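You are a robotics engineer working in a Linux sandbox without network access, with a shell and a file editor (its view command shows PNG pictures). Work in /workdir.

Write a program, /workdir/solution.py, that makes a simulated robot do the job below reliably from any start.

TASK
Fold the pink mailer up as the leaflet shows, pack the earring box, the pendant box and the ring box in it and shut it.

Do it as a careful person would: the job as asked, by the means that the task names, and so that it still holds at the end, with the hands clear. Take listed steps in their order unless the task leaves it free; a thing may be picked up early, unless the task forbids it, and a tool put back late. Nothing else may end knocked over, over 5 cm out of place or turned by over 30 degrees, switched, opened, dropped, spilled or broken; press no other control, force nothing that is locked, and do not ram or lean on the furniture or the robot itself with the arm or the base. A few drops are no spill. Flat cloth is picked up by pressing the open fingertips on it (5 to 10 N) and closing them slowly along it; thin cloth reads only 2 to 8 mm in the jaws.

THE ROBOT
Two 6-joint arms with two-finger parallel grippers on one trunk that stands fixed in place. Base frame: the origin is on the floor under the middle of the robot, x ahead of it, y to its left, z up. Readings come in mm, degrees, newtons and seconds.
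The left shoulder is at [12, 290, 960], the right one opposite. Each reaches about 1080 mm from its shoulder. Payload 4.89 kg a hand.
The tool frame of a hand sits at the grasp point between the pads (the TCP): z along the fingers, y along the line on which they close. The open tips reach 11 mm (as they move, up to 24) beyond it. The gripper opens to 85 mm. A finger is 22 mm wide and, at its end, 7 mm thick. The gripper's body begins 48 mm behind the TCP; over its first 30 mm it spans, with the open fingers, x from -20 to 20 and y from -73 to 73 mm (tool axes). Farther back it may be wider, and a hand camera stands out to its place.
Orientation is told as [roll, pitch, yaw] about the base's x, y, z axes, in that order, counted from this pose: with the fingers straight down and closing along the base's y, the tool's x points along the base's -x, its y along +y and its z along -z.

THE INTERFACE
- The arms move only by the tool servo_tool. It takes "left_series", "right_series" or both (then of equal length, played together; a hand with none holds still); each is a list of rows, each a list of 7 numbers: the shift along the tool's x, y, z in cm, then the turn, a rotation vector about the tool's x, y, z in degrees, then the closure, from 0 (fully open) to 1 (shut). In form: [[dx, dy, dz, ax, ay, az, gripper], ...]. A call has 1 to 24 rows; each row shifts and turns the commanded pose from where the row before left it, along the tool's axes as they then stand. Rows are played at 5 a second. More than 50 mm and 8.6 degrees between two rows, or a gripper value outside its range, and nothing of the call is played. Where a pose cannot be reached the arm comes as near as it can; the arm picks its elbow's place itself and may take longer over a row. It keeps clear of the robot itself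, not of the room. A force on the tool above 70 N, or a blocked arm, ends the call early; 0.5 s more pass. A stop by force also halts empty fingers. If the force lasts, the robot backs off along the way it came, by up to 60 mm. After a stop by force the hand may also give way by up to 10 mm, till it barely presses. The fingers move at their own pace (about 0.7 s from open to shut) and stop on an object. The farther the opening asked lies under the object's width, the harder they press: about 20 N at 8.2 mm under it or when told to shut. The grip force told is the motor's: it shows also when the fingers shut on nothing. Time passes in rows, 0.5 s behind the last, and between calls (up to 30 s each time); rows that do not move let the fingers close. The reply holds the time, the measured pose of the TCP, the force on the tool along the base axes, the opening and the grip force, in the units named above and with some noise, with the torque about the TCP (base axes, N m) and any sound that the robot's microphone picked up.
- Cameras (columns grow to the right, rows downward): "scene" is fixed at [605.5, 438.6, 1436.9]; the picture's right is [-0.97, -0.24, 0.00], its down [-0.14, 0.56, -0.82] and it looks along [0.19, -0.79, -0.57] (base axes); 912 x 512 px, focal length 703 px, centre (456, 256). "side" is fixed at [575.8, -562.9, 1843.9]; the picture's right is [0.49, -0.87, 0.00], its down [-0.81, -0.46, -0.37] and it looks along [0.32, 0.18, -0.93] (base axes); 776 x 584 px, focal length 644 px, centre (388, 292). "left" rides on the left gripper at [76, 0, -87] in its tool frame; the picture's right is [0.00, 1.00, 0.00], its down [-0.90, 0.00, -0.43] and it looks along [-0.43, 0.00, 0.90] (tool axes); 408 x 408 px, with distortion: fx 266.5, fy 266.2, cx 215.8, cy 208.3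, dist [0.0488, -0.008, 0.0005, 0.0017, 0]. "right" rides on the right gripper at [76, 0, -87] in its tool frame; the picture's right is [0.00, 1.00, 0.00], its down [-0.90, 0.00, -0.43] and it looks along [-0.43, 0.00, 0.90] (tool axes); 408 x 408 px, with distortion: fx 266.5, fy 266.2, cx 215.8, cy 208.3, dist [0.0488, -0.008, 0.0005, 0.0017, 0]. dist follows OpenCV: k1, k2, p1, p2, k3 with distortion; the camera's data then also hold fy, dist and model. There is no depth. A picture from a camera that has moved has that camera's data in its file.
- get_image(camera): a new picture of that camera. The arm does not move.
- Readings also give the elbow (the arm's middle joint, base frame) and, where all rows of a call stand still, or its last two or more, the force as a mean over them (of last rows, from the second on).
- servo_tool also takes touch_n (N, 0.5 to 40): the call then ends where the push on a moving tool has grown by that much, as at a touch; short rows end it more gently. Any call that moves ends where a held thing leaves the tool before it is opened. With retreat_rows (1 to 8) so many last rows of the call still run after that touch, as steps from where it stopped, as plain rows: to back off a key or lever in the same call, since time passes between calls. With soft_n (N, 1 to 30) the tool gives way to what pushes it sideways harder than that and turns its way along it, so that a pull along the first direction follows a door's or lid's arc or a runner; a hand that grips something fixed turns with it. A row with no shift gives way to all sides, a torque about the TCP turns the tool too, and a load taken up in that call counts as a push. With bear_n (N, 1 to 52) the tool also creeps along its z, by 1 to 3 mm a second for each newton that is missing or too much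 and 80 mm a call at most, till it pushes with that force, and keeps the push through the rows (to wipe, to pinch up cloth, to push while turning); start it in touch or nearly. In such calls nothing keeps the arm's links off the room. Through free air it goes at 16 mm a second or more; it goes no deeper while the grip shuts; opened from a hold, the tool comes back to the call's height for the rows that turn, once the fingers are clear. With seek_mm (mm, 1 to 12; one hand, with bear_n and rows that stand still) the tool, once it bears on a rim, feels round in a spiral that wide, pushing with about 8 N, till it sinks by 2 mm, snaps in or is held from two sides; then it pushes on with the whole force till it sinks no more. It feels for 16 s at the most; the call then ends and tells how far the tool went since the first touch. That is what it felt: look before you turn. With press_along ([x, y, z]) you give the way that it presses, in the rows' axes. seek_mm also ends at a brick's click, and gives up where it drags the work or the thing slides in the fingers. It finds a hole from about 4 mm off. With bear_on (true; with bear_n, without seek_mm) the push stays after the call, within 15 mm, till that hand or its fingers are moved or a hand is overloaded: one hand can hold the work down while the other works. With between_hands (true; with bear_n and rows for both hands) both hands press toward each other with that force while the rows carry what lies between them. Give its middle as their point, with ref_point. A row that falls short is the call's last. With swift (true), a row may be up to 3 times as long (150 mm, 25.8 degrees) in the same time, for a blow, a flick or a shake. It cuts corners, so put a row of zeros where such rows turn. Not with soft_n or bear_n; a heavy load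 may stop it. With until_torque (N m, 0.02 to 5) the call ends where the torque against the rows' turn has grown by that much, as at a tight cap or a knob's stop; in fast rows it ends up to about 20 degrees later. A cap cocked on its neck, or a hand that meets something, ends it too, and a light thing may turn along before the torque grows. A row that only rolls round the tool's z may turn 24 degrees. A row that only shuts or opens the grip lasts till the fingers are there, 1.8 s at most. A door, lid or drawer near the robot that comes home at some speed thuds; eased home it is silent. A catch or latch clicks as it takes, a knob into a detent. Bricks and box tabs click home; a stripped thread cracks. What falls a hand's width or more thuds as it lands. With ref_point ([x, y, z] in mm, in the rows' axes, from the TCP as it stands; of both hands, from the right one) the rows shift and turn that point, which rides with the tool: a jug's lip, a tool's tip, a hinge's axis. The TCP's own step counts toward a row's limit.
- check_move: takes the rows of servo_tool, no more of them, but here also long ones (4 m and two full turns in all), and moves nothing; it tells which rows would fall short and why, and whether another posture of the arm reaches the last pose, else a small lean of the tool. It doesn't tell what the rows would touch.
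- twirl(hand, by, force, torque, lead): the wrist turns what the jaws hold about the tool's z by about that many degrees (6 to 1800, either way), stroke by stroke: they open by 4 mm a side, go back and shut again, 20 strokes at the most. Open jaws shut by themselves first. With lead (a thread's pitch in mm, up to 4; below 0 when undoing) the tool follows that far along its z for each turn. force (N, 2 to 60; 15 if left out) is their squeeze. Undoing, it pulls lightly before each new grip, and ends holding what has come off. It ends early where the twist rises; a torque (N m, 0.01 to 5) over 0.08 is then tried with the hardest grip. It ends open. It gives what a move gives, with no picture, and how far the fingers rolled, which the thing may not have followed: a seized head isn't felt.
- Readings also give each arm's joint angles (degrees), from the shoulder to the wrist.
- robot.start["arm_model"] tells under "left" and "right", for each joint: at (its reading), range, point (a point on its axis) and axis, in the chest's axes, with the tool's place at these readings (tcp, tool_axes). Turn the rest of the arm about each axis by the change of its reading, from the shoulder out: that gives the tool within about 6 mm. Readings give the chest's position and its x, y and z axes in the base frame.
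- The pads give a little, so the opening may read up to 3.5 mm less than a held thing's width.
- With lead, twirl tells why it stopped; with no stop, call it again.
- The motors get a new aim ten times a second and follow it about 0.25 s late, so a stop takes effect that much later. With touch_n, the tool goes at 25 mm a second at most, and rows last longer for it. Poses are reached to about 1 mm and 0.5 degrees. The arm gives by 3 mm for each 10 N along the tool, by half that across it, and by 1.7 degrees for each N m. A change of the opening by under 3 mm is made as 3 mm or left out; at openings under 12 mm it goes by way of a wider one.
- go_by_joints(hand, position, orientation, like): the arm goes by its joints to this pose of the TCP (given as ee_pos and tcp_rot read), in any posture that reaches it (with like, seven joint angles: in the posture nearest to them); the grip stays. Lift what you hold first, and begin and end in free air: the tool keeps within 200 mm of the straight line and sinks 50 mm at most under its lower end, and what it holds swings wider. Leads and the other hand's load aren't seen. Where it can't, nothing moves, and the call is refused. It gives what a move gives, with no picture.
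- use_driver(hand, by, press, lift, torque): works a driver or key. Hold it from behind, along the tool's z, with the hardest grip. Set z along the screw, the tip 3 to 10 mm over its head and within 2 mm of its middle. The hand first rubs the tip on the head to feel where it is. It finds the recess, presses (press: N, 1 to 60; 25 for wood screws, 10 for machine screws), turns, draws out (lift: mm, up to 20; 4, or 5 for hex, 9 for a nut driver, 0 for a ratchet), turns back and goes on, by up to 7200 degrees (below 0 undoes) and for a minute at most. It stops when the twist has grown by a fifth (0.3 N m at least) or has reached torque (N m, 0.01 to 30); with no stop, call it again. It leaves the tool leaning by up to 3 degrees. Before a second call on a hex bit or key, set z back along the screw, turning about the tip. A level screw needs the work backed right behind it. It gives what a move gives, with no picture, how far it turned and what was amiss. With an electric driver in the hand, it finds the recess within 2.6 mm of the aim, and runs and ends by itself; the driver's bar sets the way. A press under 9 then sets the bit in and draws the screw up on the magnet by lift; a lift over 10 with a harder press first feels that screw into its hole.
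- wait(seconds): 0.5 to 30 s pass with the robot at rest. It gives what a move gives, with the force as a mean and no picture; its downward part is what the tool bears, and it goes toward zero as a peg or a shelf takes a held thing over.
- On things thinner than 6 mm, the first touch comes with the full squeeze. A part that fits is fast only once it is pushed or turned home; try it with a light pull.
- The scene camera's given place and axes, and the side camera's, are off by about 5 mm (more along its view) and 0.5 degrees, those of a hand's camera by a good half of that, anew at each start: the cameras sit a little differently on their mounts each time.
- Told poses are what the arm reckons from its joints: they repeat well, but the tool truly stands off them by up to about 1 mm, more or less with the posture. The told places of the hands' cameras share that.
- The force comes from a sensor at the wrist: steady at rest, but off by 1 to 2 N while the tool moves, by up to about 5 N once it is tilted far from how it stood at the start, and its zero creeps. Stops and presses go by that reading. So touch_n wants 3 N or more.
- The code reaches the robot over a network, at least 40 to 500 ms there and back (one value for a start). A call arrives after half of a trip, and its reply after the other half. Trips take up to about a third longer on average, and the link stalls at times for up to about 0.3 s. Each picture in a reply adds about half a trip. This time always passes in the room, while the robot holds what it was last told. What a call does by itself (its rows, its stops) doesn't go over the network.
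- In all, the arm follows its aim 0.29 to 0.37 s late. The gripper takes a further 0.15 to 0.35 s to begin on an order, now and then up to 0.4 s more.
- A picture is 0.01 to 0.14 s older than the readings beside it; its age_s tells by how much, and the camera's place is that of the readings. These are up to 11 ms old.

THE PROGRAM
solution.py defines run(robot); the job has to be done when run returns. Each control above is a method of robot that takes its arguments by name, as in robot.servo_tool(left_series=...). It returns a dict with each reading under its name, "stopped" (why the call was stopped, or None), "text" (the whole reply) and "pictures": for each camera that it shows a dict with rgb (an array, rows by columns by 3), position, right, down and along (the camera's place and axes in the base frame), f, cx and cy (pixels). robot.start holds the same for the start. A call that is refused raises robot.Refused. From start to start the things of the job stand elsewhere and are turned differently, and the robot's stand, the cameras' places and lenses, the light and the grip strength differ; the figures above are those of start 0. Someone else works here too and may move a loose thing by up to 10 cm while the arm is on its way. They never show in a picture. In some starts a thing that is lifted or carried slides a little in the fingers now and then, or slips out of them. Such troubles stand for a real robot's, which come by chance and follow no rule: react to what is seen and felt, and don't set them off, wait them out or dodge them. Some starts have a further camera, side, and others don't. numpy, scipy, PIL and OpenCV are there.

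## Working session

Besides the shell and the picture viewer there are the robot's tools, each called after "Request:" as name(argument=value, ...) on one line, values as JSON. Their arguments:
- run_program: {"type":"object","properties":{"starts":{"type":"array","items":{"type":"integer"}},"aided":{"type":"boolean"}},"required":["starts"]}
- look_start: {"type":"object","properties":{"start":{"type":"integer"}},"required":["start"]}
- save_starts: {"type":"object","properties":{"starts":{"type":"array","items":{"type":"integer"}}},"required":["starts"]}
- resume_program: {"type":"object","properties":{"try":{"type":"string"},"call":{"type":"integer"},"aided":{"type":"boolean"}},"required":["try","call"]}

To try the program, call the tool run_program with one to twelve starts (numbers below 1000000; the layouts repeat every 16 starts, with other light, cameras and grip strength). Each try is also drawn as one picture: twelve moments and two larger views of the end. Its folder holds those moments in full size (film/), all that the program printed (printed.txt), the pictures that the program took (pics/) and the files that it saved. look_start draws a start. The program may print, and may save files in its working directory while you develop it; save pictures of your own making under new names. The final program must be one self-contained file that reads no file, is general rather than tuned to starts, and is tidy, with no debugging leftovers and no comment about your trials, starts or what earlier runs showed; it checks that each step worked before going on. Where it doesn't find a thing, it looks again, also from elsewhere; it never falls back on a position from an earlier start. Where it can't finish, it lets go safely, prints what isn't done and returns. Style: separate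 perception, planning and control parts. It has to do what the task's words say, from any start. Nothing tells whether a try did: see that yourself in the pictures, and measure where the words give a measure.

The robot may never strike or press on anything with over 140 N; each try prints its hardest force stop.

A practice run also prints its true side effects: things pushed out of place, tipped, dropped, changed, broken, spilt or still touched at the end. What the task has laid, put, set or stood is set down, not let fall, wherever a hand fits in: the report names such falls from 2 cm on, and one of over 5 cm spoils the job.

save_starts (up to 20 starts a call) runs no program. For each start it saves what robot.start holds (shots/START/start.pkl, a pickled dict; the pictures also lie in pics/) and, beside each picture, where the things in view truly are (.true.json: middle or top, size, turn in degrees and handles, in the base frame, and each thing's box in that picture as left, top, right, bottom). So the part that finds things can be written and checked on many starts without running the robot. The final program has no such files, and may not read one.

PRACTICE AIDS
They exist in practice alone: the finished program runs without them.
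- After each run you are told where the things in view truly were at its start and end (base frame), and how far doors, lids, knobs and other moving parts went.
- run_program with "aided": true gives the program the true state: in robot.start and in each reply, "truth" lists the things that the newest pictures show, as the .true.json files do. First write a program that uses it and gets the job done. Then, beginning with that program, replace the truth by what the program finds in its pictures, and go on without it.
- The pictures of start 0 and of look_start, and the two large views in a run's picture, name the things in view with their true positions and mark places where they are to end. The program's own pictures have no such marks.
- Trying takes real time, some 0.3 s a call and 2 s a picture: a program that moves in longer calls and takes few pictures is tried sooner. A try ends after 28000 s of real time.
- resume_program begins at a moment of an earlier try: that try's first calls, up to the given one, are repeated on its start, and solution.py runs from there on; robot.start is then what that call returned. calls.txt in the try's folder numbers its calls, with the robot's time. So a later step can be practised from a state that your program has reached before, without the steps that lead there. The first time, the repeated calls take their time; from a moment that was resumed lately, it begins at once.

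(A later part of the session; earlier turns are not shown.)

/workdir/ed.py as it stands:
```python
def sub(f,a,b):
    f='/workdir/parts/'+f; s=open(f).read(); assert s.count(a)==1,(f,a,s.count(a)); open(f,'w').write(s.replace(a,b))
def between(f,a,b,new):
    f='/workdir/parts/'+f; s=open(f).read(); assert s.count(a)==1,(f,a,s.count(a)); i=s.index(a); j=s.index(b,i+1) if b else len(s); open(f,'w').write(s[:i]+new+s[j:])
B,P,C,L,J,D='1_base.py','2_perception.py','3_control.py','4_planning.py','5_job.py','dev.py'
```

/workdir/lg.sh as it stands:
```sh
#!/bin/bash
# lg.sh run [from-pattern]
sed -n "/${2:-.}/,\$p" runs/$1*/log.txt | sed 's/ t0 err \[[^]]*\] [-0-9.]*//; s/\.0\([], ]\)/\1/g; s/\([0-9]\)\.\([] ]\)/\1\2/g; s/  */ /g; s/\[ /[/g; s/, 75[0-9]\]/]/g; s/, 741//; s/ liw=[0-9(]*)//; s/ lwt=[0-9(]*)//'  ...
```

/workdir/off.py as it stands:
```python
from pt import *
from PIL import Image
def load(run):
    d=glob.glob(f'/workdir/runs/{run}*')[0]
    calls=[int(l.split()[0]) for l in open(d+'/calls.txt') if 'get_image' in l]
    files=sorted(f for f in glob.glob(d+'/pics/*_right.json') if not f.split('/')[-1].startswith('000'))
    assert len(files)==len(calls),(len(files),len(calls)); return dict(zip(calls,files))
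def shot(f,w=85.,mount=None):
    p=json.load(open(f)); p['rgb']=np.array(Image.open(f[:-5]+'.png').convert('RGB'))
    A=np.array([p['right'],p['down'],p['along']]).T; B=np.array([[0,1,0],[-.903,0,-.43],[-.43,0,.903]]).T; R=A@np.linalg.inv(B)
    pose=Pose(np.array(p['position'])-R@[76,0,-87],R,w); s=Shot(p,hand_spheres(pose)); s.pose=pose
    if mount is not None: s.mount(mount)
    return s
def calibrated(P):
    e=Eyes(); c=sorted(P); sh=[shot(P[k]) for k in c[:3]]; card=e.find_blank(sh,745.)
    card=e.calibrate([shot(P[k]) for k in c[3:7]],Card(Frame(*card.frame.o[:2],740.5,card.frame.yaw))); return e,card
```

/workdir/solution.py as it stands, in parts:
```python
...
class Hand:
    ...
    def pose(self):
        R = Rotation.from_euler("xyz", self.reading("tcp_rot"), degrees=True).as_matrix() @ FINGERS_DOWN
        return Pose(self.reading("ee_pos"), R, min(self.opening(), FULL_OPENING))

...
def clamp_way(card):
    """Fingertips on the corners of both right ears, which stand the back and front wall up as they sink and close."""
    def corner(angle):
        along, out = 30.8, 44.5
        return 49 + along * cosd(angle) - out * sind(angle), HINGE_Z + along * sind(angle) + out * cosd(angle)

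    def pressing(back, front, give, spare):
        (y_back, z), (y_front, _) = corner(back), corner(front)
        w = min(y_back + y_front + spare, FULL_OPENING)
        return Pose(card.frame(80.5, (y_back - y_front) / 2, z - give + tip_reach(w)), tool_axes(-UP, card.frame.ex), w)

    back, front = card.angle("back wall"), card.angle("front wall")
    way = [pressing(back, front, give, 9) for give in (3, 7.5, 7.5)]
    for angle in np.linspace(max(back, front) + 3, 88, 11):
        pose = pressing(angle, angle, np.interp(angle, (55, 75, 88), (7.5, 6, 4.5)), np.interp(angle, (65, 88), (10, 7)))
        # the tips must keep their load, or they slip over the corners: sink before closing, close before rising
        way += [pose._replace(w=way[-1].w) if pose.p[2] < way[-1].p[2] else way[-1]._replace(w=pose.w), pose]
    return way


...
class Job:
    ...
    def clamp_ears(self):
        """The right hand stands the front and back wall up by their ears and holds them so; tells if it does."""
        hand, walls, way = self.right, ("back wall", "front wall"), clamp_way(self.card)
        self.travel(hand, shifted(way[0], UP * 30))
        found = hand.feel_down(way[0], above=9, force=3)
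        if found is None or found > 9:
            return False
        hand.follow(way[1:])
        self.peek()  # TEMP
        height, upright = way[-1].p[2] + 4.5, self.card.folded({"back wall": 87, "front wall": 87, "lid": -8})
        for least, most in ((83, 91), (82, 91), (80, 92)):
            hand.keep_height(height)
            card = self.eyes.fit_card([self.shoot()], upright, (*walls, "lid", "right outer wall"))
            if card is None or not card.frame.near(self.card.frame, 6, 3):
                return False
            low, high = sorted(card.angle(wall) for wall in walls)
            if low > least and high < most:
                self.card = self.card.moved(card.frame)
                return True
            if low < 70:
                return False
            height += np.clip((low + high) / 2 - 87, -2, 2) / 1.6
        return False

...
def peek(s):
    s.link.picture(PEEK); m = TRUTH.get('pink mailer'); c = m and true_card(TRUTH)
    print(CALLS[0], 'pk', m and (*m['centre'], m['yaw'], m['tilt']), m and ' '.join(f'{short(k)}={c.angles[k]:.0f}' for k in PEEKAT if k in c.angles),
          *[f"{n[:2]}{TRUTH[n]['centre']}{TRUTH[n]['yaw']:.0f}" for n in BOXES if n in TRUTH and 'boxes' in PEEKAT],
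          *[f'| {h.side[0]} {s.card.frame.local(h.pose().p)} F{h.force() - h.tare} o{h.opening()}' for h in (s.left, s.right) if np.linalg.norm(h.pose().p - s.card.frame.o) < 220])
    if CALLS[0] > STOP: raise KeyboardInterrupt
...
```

```bash
cd /workdir; cat parts/dev.py; cat build.py; cat mkstate.py
```

```text
# ---------------------------------------------------------------- development only
import pickle, os, sys, traceback, time
np.set_printoptions(suppress=True, precision=1, linewidth=160)
CALLS = [0]; TRUTH = {}; REC = []
import builtins
LOG = open('log.txt', 'w')
def print(*a): builtins.print(*a, file=LOG, flush=True)
def short(n): return ''.join(w[0] for w in n.split()) if ' ' in n else n
def things(r):
    t = r.get('truth', []); return t['things'] if isinstance(t, dict) else t
def true_card(T, prev=None):
    m = T['pink mailer']; A = dict(prev.angles) if prev else {}
    fr = Frame(m['centre'][0], m['centre'][1], 740, m['yaw'])
    for k, x in T.items():
        if 'now' in x and k.startswith('pink mailer '):
            A[k[12:].replace('lid wing', 'wing').replace('tuck ', '')] = x['now']
    for k, x in T.items():
        if k.endswith(' ear') and k.startswith('pink mailer'):
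            w = k.split()[3] + ' wall'; sg = 1 if 'back' in k else -1; a = np.array(x['axis']) * (1 if 'left' in k else -1) * sg
            if 'pink mailer ' + w not in T: A[w] = math.degrees(math.atan2(a[2], sg * a @ fr.ey))
    return Card(fr, A)
def describe(T, est=None, doubtful=()):
    if 'pink mailer' not in T: return ''
    c = true_card(T); m = T['pink mailer']
    s = f"{c.frame.o[:2]} {m['yaw']} t{m['tilt']} "
    if est: s += f"err {c.frame.local(est.frame.o)[:2]} {wrap(est.frame.yaw - c.frame.yaw):.1f} "
    s += ' '.join(f'{short(k)}={v:.0f}' + (f'({est.angle(k):.0f})' if est and (k in doubtful or abs(est.angle(k) - v) > 4) else '') for k, v in sorted(c.angles.items())
                  if k in doubtful or (est and abs(est.angle(k) - v) > 4) or (not QUIET and abs(v) > 1.5))
    for n in BOXES:
        if est and n in T and np.abs(c.frame.local(T[n]['centre'])[:2]).max() < 100: s += f" | {n[:4]} {c.frame.local(T[n]['centre'])[:2].round()} {wrap(T[n]['yaw'] - m['yaw'], 90):.0f}{' t%d' % T[n]['tilt'] if T[n]['tilt'] else ''}"
    return s
class Counting:
    def __init__(s, r): s.r = r; s.start = r.start; s.Refused = r.Refused
    def servo_tool(s, **k):
        CALLS[0] += 1; r = s.r.servo_tool(**k); h = 'left' if 'left_series' in k else 'right'; f = np.array(r[h + '_contact_force'])
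        if VERBOSE or (r['stopped'] and 'as much' not in str(r['stopped'])) or r.get('heard') or np.linalg.norm(f) > 45:
            print(' ', CALLS[0], h[0], np.array(r[h + '_ee_pos']), 'F', f, 'o', r[h + '_opening'], re.sub(r'stopped in |\(\w+ hand\): the ', '', str(r['stopped'] or ''))[:30], r.get('heard') or '')
        return r
    def get_image(s, **k):
        CALLS[0] += 1; r = s.r.get_image(**k); TRUTH.clear(); TRUTH.update({x['name']: x for x in things(r)}); return r
def dump_card(c): return c and (c.frame.o, c.frame.yaw, dict(c.angles))
SEEN = dict(share=0, score=0)
_fo, _sb = fit_outline, search_box
def fit_outline(*a, **k):
    r = _fo(*a, **k); SEEN['share'] = r[2]; return r
def search_box(*a, **k):
    r = _sb(*a, **k); SEEN['score'] = max(r[1], SEEN['score']); return r
class DevEyes(Eyes):
    def shot(s, pic, spheres):
        x = Eyes.shot(s, pic, spheres); x.rec = dict(pic=pic, spheres=spheres, mount=s.mount, truth=dict(TRUTH), call=CALLS[0], line=[f.name for f in traceback.extract_stack()[-7:-1]]); REC.append(x.rec); return x
    def calibrate(s, shots, card):
        c = Eyes.calibrate(s, shots, card); print(CALLS[0], 'calib z %.1f' % card.frame.o[2], s.mount[:3], np.round(s.mount[3:], 2).tolist(), describe(TRUTH, c)); return c
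    def fit_card(s, shots, guess, doubtful=()):
        c = Eyes.fit_card(s, shots, guess, doubtful); shots[-1].rec.update(guess=dump_card(guess), doubtful=doubtful, n=len(shots), card=dump_card(c))
        print(CALLS[0], 'card %.2f' % SEEN['share'], describe(TRUTH, c, doubtful) if TRUTH else c and (c.frame.o[:2], round(c.frame.yaw, 1), {k: round(c.angle(k)) for k in doubtful}))
        if AIDED and 'pink mailer' in TRUTH:
            t = true_card(TRUTH, guess); return Card(t.frame, {**guess.angles, **{k: t.angle(k) for k in doubtful}})
        return c
    def find_box(s, shots, name, z, *a):
        SEEN['score'] = 0; b = Eyes.find_box(s, shots, name, z, *a); s.score = SEEN['score']; shots[-1].rec.update(box=name); x = next((h.rec['truth'][name] for h in shots[::-1] if name in h.rec['truth']), None)
        e = b and x and (b.o[:2] - x['centre'][:2], round(wrap(b.yaw - x['yaw'], 90), 1))
        if (b or x and JOB[0].card is None) and (VERBOSE or not b or s.score < 0.6 or (e and (np.linalg.norm(e[0]) > 2.5 or abs(e[1]) > 2))): print(CALLS[0], name[:4], '%.2f' % s.score, b and b.o[:2], e, x and x['tilt'])
        return b
def logging(cls, name):
    f = getattr(cls, name)
    def g(s, *a, **k):
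        r = f(s, *a, **k); print(CALLS[0], name, r); return r
    setattr(cls, name, g)
for n in ('tuck_lid', 'press_lid', 'clamp_ears'): logging(Job, n)
_wc = wing_clearance
def wing_clearance(*a):
    r = _wc(*a); print('clearance %.1f' % r); return r
def peek(s):
    s.link.picture(PEEK); m = TRUTH.get('pink mailer'); c = m and true_card(TRUTH)
    print(CALLS[0], 'pk', m and (*m['centre'], m['yaw'], m['tilt']), m and ' '.join(f'{short(k)}={c.angles[k]:.0f}' for k in PEEKAT if k in c.angles),
          *[f"{n[:2]}{TRUTH[n]['centre']}{TRUTH[n]['yaw']:.0f}" for n in BOXES if n in TRUTH and 'boxes' in PEEKAT],
          *[f'| {h.side[0]} {s.card.frame.local(h.pose().p)} F{h.force() - h.tare} o{h.opening()}' for h in (s.left, s.right) if np.linalg.norm(h.pose().p - s.card.frame.o) < 220])
    if CALLS[0] > STOP: raise KeyboardInterrupt
Job.peek = peek
def run(robot):
    robot = Counting(robot); first = 0
    if RESUME:
        st = pickle.load(open(RESUME if RESUME != 'auto' else min(STATES, key=lambda f: abs(STATES[f] - robot.start['t'])), 'rb')); robot.start = {**st['start'], **robot.start}
    job = Job(robot); job.eyes = DevEyes(); JOB.append(job)
    if RESUME:
        first, CALLS[0] = FIRST or st['i'], st['calls']; job.table = Table(*st['table']); job.clear = st['clear']
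        job.card = st['card'] and Card(Frame(*st['card'][0], st['card'][1]), st['card'][2]); job.boxes = {n: Frame(*o, y) for n, (o, y) in st['boxes'].items()}
        job.eyes.__dict__.update(st['eyes']); job.spots = {n: Frame(*o, y) for n, (o, y) in st.get('spots', st['boxes']).items()}
        for h, a in zip((job.left, job.right), st['aims']): h.aim = Pose(*a)
    try:
        for i, (name, step) in enumerate(job.steps()):
            if i < first: continue
            pickle.dump(dict(i=i, calls=CALLS[0], table=tuple(job.table), clear=job.clear, card=dump_card(job.card), eyes=job.eyes.__dict__,
                             boxes={n: (b.o, b.yaw) for n, b in job.boxes.items()}, spots={n: (b.o, b.yaw) for n, b in job.spots.items()}, aims=[tuple(h.aim) for h in (job.left, job.right)], start={k: v for k, v in robot.start.items() if k not in ('pictures', 'truth')}), open(f'state{i}.pkl', 'wb'))
            if i > LAST: break
            print('==', i, name, 'call', CALLS[0], job.table.edge if i == 1 else '')
            def logged():
                try: step()
                except Trouble as e:
                    print(CALLS[0], 'TROUBLE', e, [f.name for f in traceback.extract_tb(e.__traceback__)][1:]); builtins.print(CALLS[0], 'TROUBLE', e); raise
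            if job.attempt(logged): builtins.print('GAVE UP'); break
    except KeyboardInterrupt:
        pass
    except Exception:
        print(CALLS[0], traceback.format_exc()[-900:]); builtins.print('CRASH')
    pickle.dump(REC, open('rec.pkl', 'wb'))
_follow = Hand.follow
def follow(s, poses, *a, **k):
    r = _follow(s, poses, *a, **k); e = s.pose().p - s.aim.p; l = s.force() - s.tare
    if np.linalg.norm(e) > 13 + 0.35 * np.linalg.norm(l) and 'bear_n' not in k: print(CALLS[0], 'OFF', s.side, s.aim.p, e, l, s.joints())
    return r
Hand.follow = follow
def peek_after(cls, name):
    f = getattr(cls, name)
    def g(s, *a, **k):
        r = f(s, *a, **k); JOB[0].peek(); return r
    setattr(cls, name, g)
JOB = []
for c, n in PEEKS: peek_after(globals()[c], n)
import sys,glob
# build.py final | build.py KEY=VALUE ...
src=''.join(open(f).read() for f in sorted(glob.glob('/workdir/parts/[0-9]_*.py')))
if sys.argv[1:]!=['final']:
    cfg=dict(AIDED=False,VERBOSE=False,RESUME=None,LAST=99,PEEK='side',PEEKS=(),PEEKAT=('lid','flap'),QUIET=True,FIRST=0,STOP=9999)
    for a in sys.argv[1:]:
        k,v=a.split('=',1)
        if k=='RESUME':
            r,i=v.split(':'); cfg[k]=glob.glob(f'/workdir/runs/{r}*/state{i}.pkl')[0]
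            import pickle; print(cfg[k].split('/')[3],'call',pickle.load(open(cfg[k],'rb'))['calls'])
        elif k=='STATES':
            import pickle; cfg['RESUME']='auto'; cfg[k]={}
            for x in v.split(','):
                r,i=x.split(':'); f=glob.glob(f'/workdir/runs/{r}*/state{i}.pkl')[0]; c=pickle.load(open(f,'rb'))['calls']
                cfg[k][f]=next(float(l.split()[1]) for l in open(f.rsplit('/',1)[0]+'/calls.txt') if l.split()[0]==str(c)); print(r,'call',c,cfg[k][f])
        else: cfg[k]=eval(v)
    src+='\n'+''.join(f'{k} = {v!r}\n' for k,v in cfg.items())+open('/workdir/parts/dev.py').read()
compile(src,'s','exec'); open('/workdir/solution.py','w').write(src); print(len(src.split('\n')),'lines')
# mkstate.py run stage : state before the first clamp of a final-build run
from off import *
run=sys.argv[1]; d=glob.glob(f'/workdir/runs/{run}*')[0]; P=load(run); e,c=calibrated(P); ks=sorted(P)
A={'flap':66,'left outer wall':41,'right outer wall':35,'back wall':43,'front wall':49,**{f'{a} {b} ear':88 for a in('left','right') for b in('front','back')}}
i=next(i for i,k in enumerate(ks) if k>200 and abs(shot(P[k]).pose.p[2]-797)<4); x=shot(P[ks[i]]).pose.p[0]
card=e.fit_card([shot(P[j],mount=e.mount) for j in ks[i-2:i]],Card(Frame(x,-338,740.5,-91),A),('back wall','front wall','right outer wall'))
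st=pickle.load(open('runs/080_start47/state7.pkl','rb'))
st.update(calls=ks[i-1]-1,table=(740.5,596. if x<680 else 646.),card=(card.frame.o,card.frame.yaw,card.angles),eyes=e.__dict__,aims=[]); st['start']={k:v for k,v in st['start'].items() if k in('arm_model','chest axes','chest position')}
pickle.dump(st,open(d+'/state7.pkl','wb')); print(run,st['calls'],card.frame.o,card.frame.yaw,[round(card.angle(w),1) for w in('back wall','front wall')])
print([(l.split()[0],l.split()[1]) for l in open(d+'/calls.txt') if ks[i-1]<=int(l.split()[0])<=ks[i]])
```

```bash
cd /workdir; for r in 085 086 087 088; do echo $r; ./lg.sh $r . 200 | head -24; done
```

```text
085
== 7 rolling the left wall over call 215 
220 pk (653, -336, -90, 0) bw=44 fw=48 rbe=89 rfe=89 | r [80.4 1.5 62.5] F[0.5 -1 7.9] o85.8
222 pk (653, -336, -90, 0) bw=46 fw=49 rbe=88 rfe=88 | r [81.2 1.6 62.1] F[0.1 -1.1 8.3] o86.1
224 pk (653, -336, -90, 0) bw=52 fw=52 rbe=89 rfe=89 | r [80.5 0.2 62.5] F[0.4 -0.8 6.9] o82.9
226 pk (653, -336, -90, 0) bw=55 fw=56 rbe=89 rfe=89 | r [80.6 0.9 63.4] F[0.3 0.2 6.7] o78.4
228 pk (653, -336, -90, 0) bw=58 fw=57 rbe=89 rfe=89 | r [80.6 0.4 64.3] F[0.2 -0.4 6.6] o74.2
230 pk (653, -336, -90, 0) bw=59 fw=59 rbe=89 rfe=89 | r [80.6 0.5 64.8] F[0.1 0 7.3] o72.0
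232 pk (653, -336, -90, 0) bw=61 fw=61 rbe=89 rfe=89 | r [80.8 0 65.2] F[0.1 -0.1 8.1] o68.5
234 pk (653, -336, -90, 0) bw=64 fw=64 rbe=89 rfe=89 | r [80.8 0.2 65.5] F[0.4 -0.5 7.6] o64.0
236 pk (653, -336, -90, 0) bw=66 fw=66 rbe=89 rfe=89 | r [80.6 0.4 65.7] F[0.2 0.1 7.7] o60.5
238 pk (653, -336, -90, 0) bw=69 fw=69 rbe=89 rfe=89 | r [80.6 -0.1 65.9] F[0.3 -0.4 7.5] o55.0
240 pk (653, -336, 742, -90, 0) bw=70 fw=70 rbe=89 rfe=88 | r [80.7 0.9 66.4] F[0.1 0.3 7.5] o51.2
242 pk (653, -336, -90, 0) bw=71 fw=71 rbe=89 rfe=88 | r [80.6 0.6 66.8] F[0.1 -0.4 7.7] o46.7
244 pk (653, -336, -90, 0) bw=72 fw=72 rbe=89 rfe=88 | r [80.5 0.6 67.6] F[0.4 -0.5 8.3] o41.9
246 pk (653, -336, -90, 0) bw=74 fw=74 rbe=89 rfe=88 | r [80.5 0.4 67.2] F[0.4 -0.3 8.4] o38.4
248 pk (653, -336, -90, 0) bw=77 fw=77 rbe=89 rfe=88 | r [80.4 0.1 66.2] F[0.8 -0.2 8 ] o33.3
250 pk (653, -336, -90, 0) bw=79 fw=79 rbe=89 rfe=88 | r [80.6 0.5 65.8] F[-0.7 0.1 7.8] o30.4
252 pk (653, -336, -90, 0) bw=81 fw=80 rbe=89 rfe=89 | r [80.4 0.1 64.9] F[0.4 -0.4 7.6] o26.2
254 pk (653, -336, -90, 0) bw=82 fw=80 rbe=89 rfe=88 | r [80.7 0.6 64.2] F[0.9 -0.4 6.9] o22.4
256 pk (653, -336, -90, 0) bw=82 fw=82 rbe=89 rfe=88 | r [80.8 -0.1 63.3] F[0.1 -0.5 7.3] o18.2
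258 pk (653, -336, -90, 0) bw=83 fw=82 rbe=89 rfe=88 | r [80.8 0.4 62.5] F[0.1 -0.5 8.5] o15.4
260 pk (653, -336, -90, 0) bw=84 fw=84 rbe=89 rfe=88 | r [80.7 -0.1 61.1] F[-0.1 0 8.6] o13.1
262 pk (653, -336, 742, -90, 0) bw=84 fw=84 rbe=89 rfe=88 | r [80.7 0.8 60.9] F[-0.1 0.3 11.1] o13.1
264 pk (653, -336, 742, -90, 0) bw=85 fw=85 rbe=89 rfe=88 | r [80.7 0.9 60 ] F[-0.1 -0.4 12.1] o13.1
086
== 7 rolling the left wall over call 215 
 216 r [654.6 -417.6 832 ] F [0.7 0.7 0.2] o 85.1 
 217 r [654.8 -417.7 812.1] F [0.4 0.6 -0.2] o 85.1 
 218 r [654.9 -417.6 803.3] F [0.9 0.1 1.1] o 85.1 row 1 force on the tool change 
 219 r [654.2 -418.1 796.8] F [0.6 0.4 11.4] o 19.5 
220 pk (653, -336, -90, 0) bw=86 fw=91 rbe=89 rfe=88 lid=-6 | r [81 1 56.3] F[-0.1 -0.3 11.2] o19.5
221 card 0.84 [653 -336] -90 bw=86(86) fw=91(91) lid=-6(-7) row=34(34)
222 pk (653, -336, -90, 0) bw=86 fw=91 rbe=89 rfe=88 lid=-6 | r [81 1 56.3] F[-0.1 -0.3 11.2] o19.5
 223 r [654.2 -418.1 796.8] F [0.7 0.2 11.4] o 19.5 
 224 r [654.3 -418.1 796.9] F [0.7 0.1 9.6] o 19.5 
 225 r [654.3 -418.1 796.9] F [0.6 0.2 9.9] o 19.5 
 226 r [654 -418.1 797.3] F [0.8 0 8.4] o 19.2 
227 card 0.83 [653 -336] -90 bw=86(85) fw=90(90) lid=-6(-7) row=34(34)
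228 pk (653, -336, -90, 0) bw=86 fw=90 rbe=89 rfe=88 lid=-6 | r [81 0.8 56.8] F[0.1 -0.7 8.2] o19.2
228 clamp_ears True
 229 l [651.3 -108.4 896.2] F [2.6 0.2 -2 ] o 40 
 230 l [650.6 -149.3 786 ] F [1.6 1 -1.9] o 40 
 231 l [649 -266.6 782.5] F [0.7 -1.9 2.2] o 27.2 
 232 l [649.1 -265 776.2] F [0.2 -2.6 3 ] o 27.5 
 233 l [649.5 -258.8 777.2] F [1.3 -2.3 2.2] o 16.3 
 234 l [649.3 -256.6 777.9] F [0.4 -1.2 -0.4] o 9.3 
 235 l [649.3 -256.6 777.8] F [-1.6 1.4 8 ] o 9.3 
 236 l [649.4 -257.7 823.2] F [0.4 -0.6 -1.3] o 25.6 
 237 l [655.8 -258.6 826.5] F [0.4 -1 -2 ] o 0 
087
== 7 rolling the left wall over call 219 
224 pk (699, -337, -92, 0) bw=81 fw=86 rbe=88 rfe=89 lid=-1 | r [80.1 -0.3 56.3] F[-1 0 7.6] o17.9
226 card 0.82 [699 -337] -92 bw=79(79) fw=84(85) lid=-1(-5) row=33(34)
228 card 0.82 [699 -337] -92 bw=81(81) fw=85(87) lid=-1(-3) row=33(33)
230 card 0.83 [699 -337] -92 bw=83(82) fw=87(87) lid=-1(-4) row=33(33)
230 clamp_ears True
 240 l [701 -259.6 817.2] F [-2.3 0.5 14 ] o 0 click
249 card 0.77 [703 -338] -91 rbe=80(88) rfe=81(88)
088
== 7 rolling the left wall over call 227 
232 pk (701, -338, -92, 0) bw=87 fw=88 rbe=88 rfe=89 lid=-7 | r [80.8 0.9 59.2] F[-0.5 -0.2 12.2] o18.1
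235 card 0.86 [701 -338] -92 bw=88(88) fw=90(90) lid=-10(-12) row=32(32)
235 clamp_ears True
 245 l [705.7 -261.9 816.5] F [-0.5 0.4 12.5] o 0 click
254 card 0.82 [706 -341] -91 rbe=82(88) rfe=83(88)
```

```bash
cd /workdir; cat > t.py <<'E'
from ed import *
sub(J,"        self.peek()  # TEMP\n","")
sub(J,"height, upright = way[-1].p[2] + 4.5, self","height, upright = hand.pose().p[2], self")
sub(J,"((83, 91), (82, 91), (80, 92))","((83, 91), (83, 91), (82, 91), (80, 92))")
sub(J,"- 87, -2, 2) / 1.6","- 87, -3, 3) / 1.6")
E
python3 t.py; python3 build.py final; grep -n TEMP solution.py; awk 'length>120{print FILENAME": "FNR": "length}' solution.py
```

```text
1844 lines
solution.py: 1114: 121
```

```bash
cd /workdir; cat > t.py <<'E'
from ed import *
sub(L,"""        pose = pressing(angle, angle, np.interp(angle, (55, 75, 88), (7.5, 6, 4.5)), np.interp(angle, (65, 88), (10, 7)))
""","""        give, spare = np.interp(angle, (55, 75, 88), (7.5, 6, 4.5)), np.interp(angle, (65, 88), (10, 7))
        pose = pressing(angle, angle, give, spare)
""")
E
python3 t.py; python3 build.py final; grep -n TEMP solution.py; awk 'length>120{print FILENAME": "FNR": "length}' solution.py; wc solution.py; cat parts/[0-9]*.py | wc; sed -n 1,20p solution.py
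```

```text
1845 lines
 1844 10480 85907 solution.py
   1844   10480   85907
"""Folds the pink mailer, packs the three jewellery boxes in it and shuts it.

A flat panel cannot be picked off the table, and a crease keeps only part of a
fold.  So the blank is first turned so that its ears, side walls and tuck flap
hang over the table's edge, where they are creased.  It is then put together in
the leaflet's order, packed and shut.  Lengths are in mm, angles in degrees.
"""
import math
import re
from collections import namedtuple
from contextlib import contextmanager, suppress

import cv2
import numpy as np
from scipy.spatial.transform import Rotation


# =============================================================================
# Geometry
# =============================================================================
```

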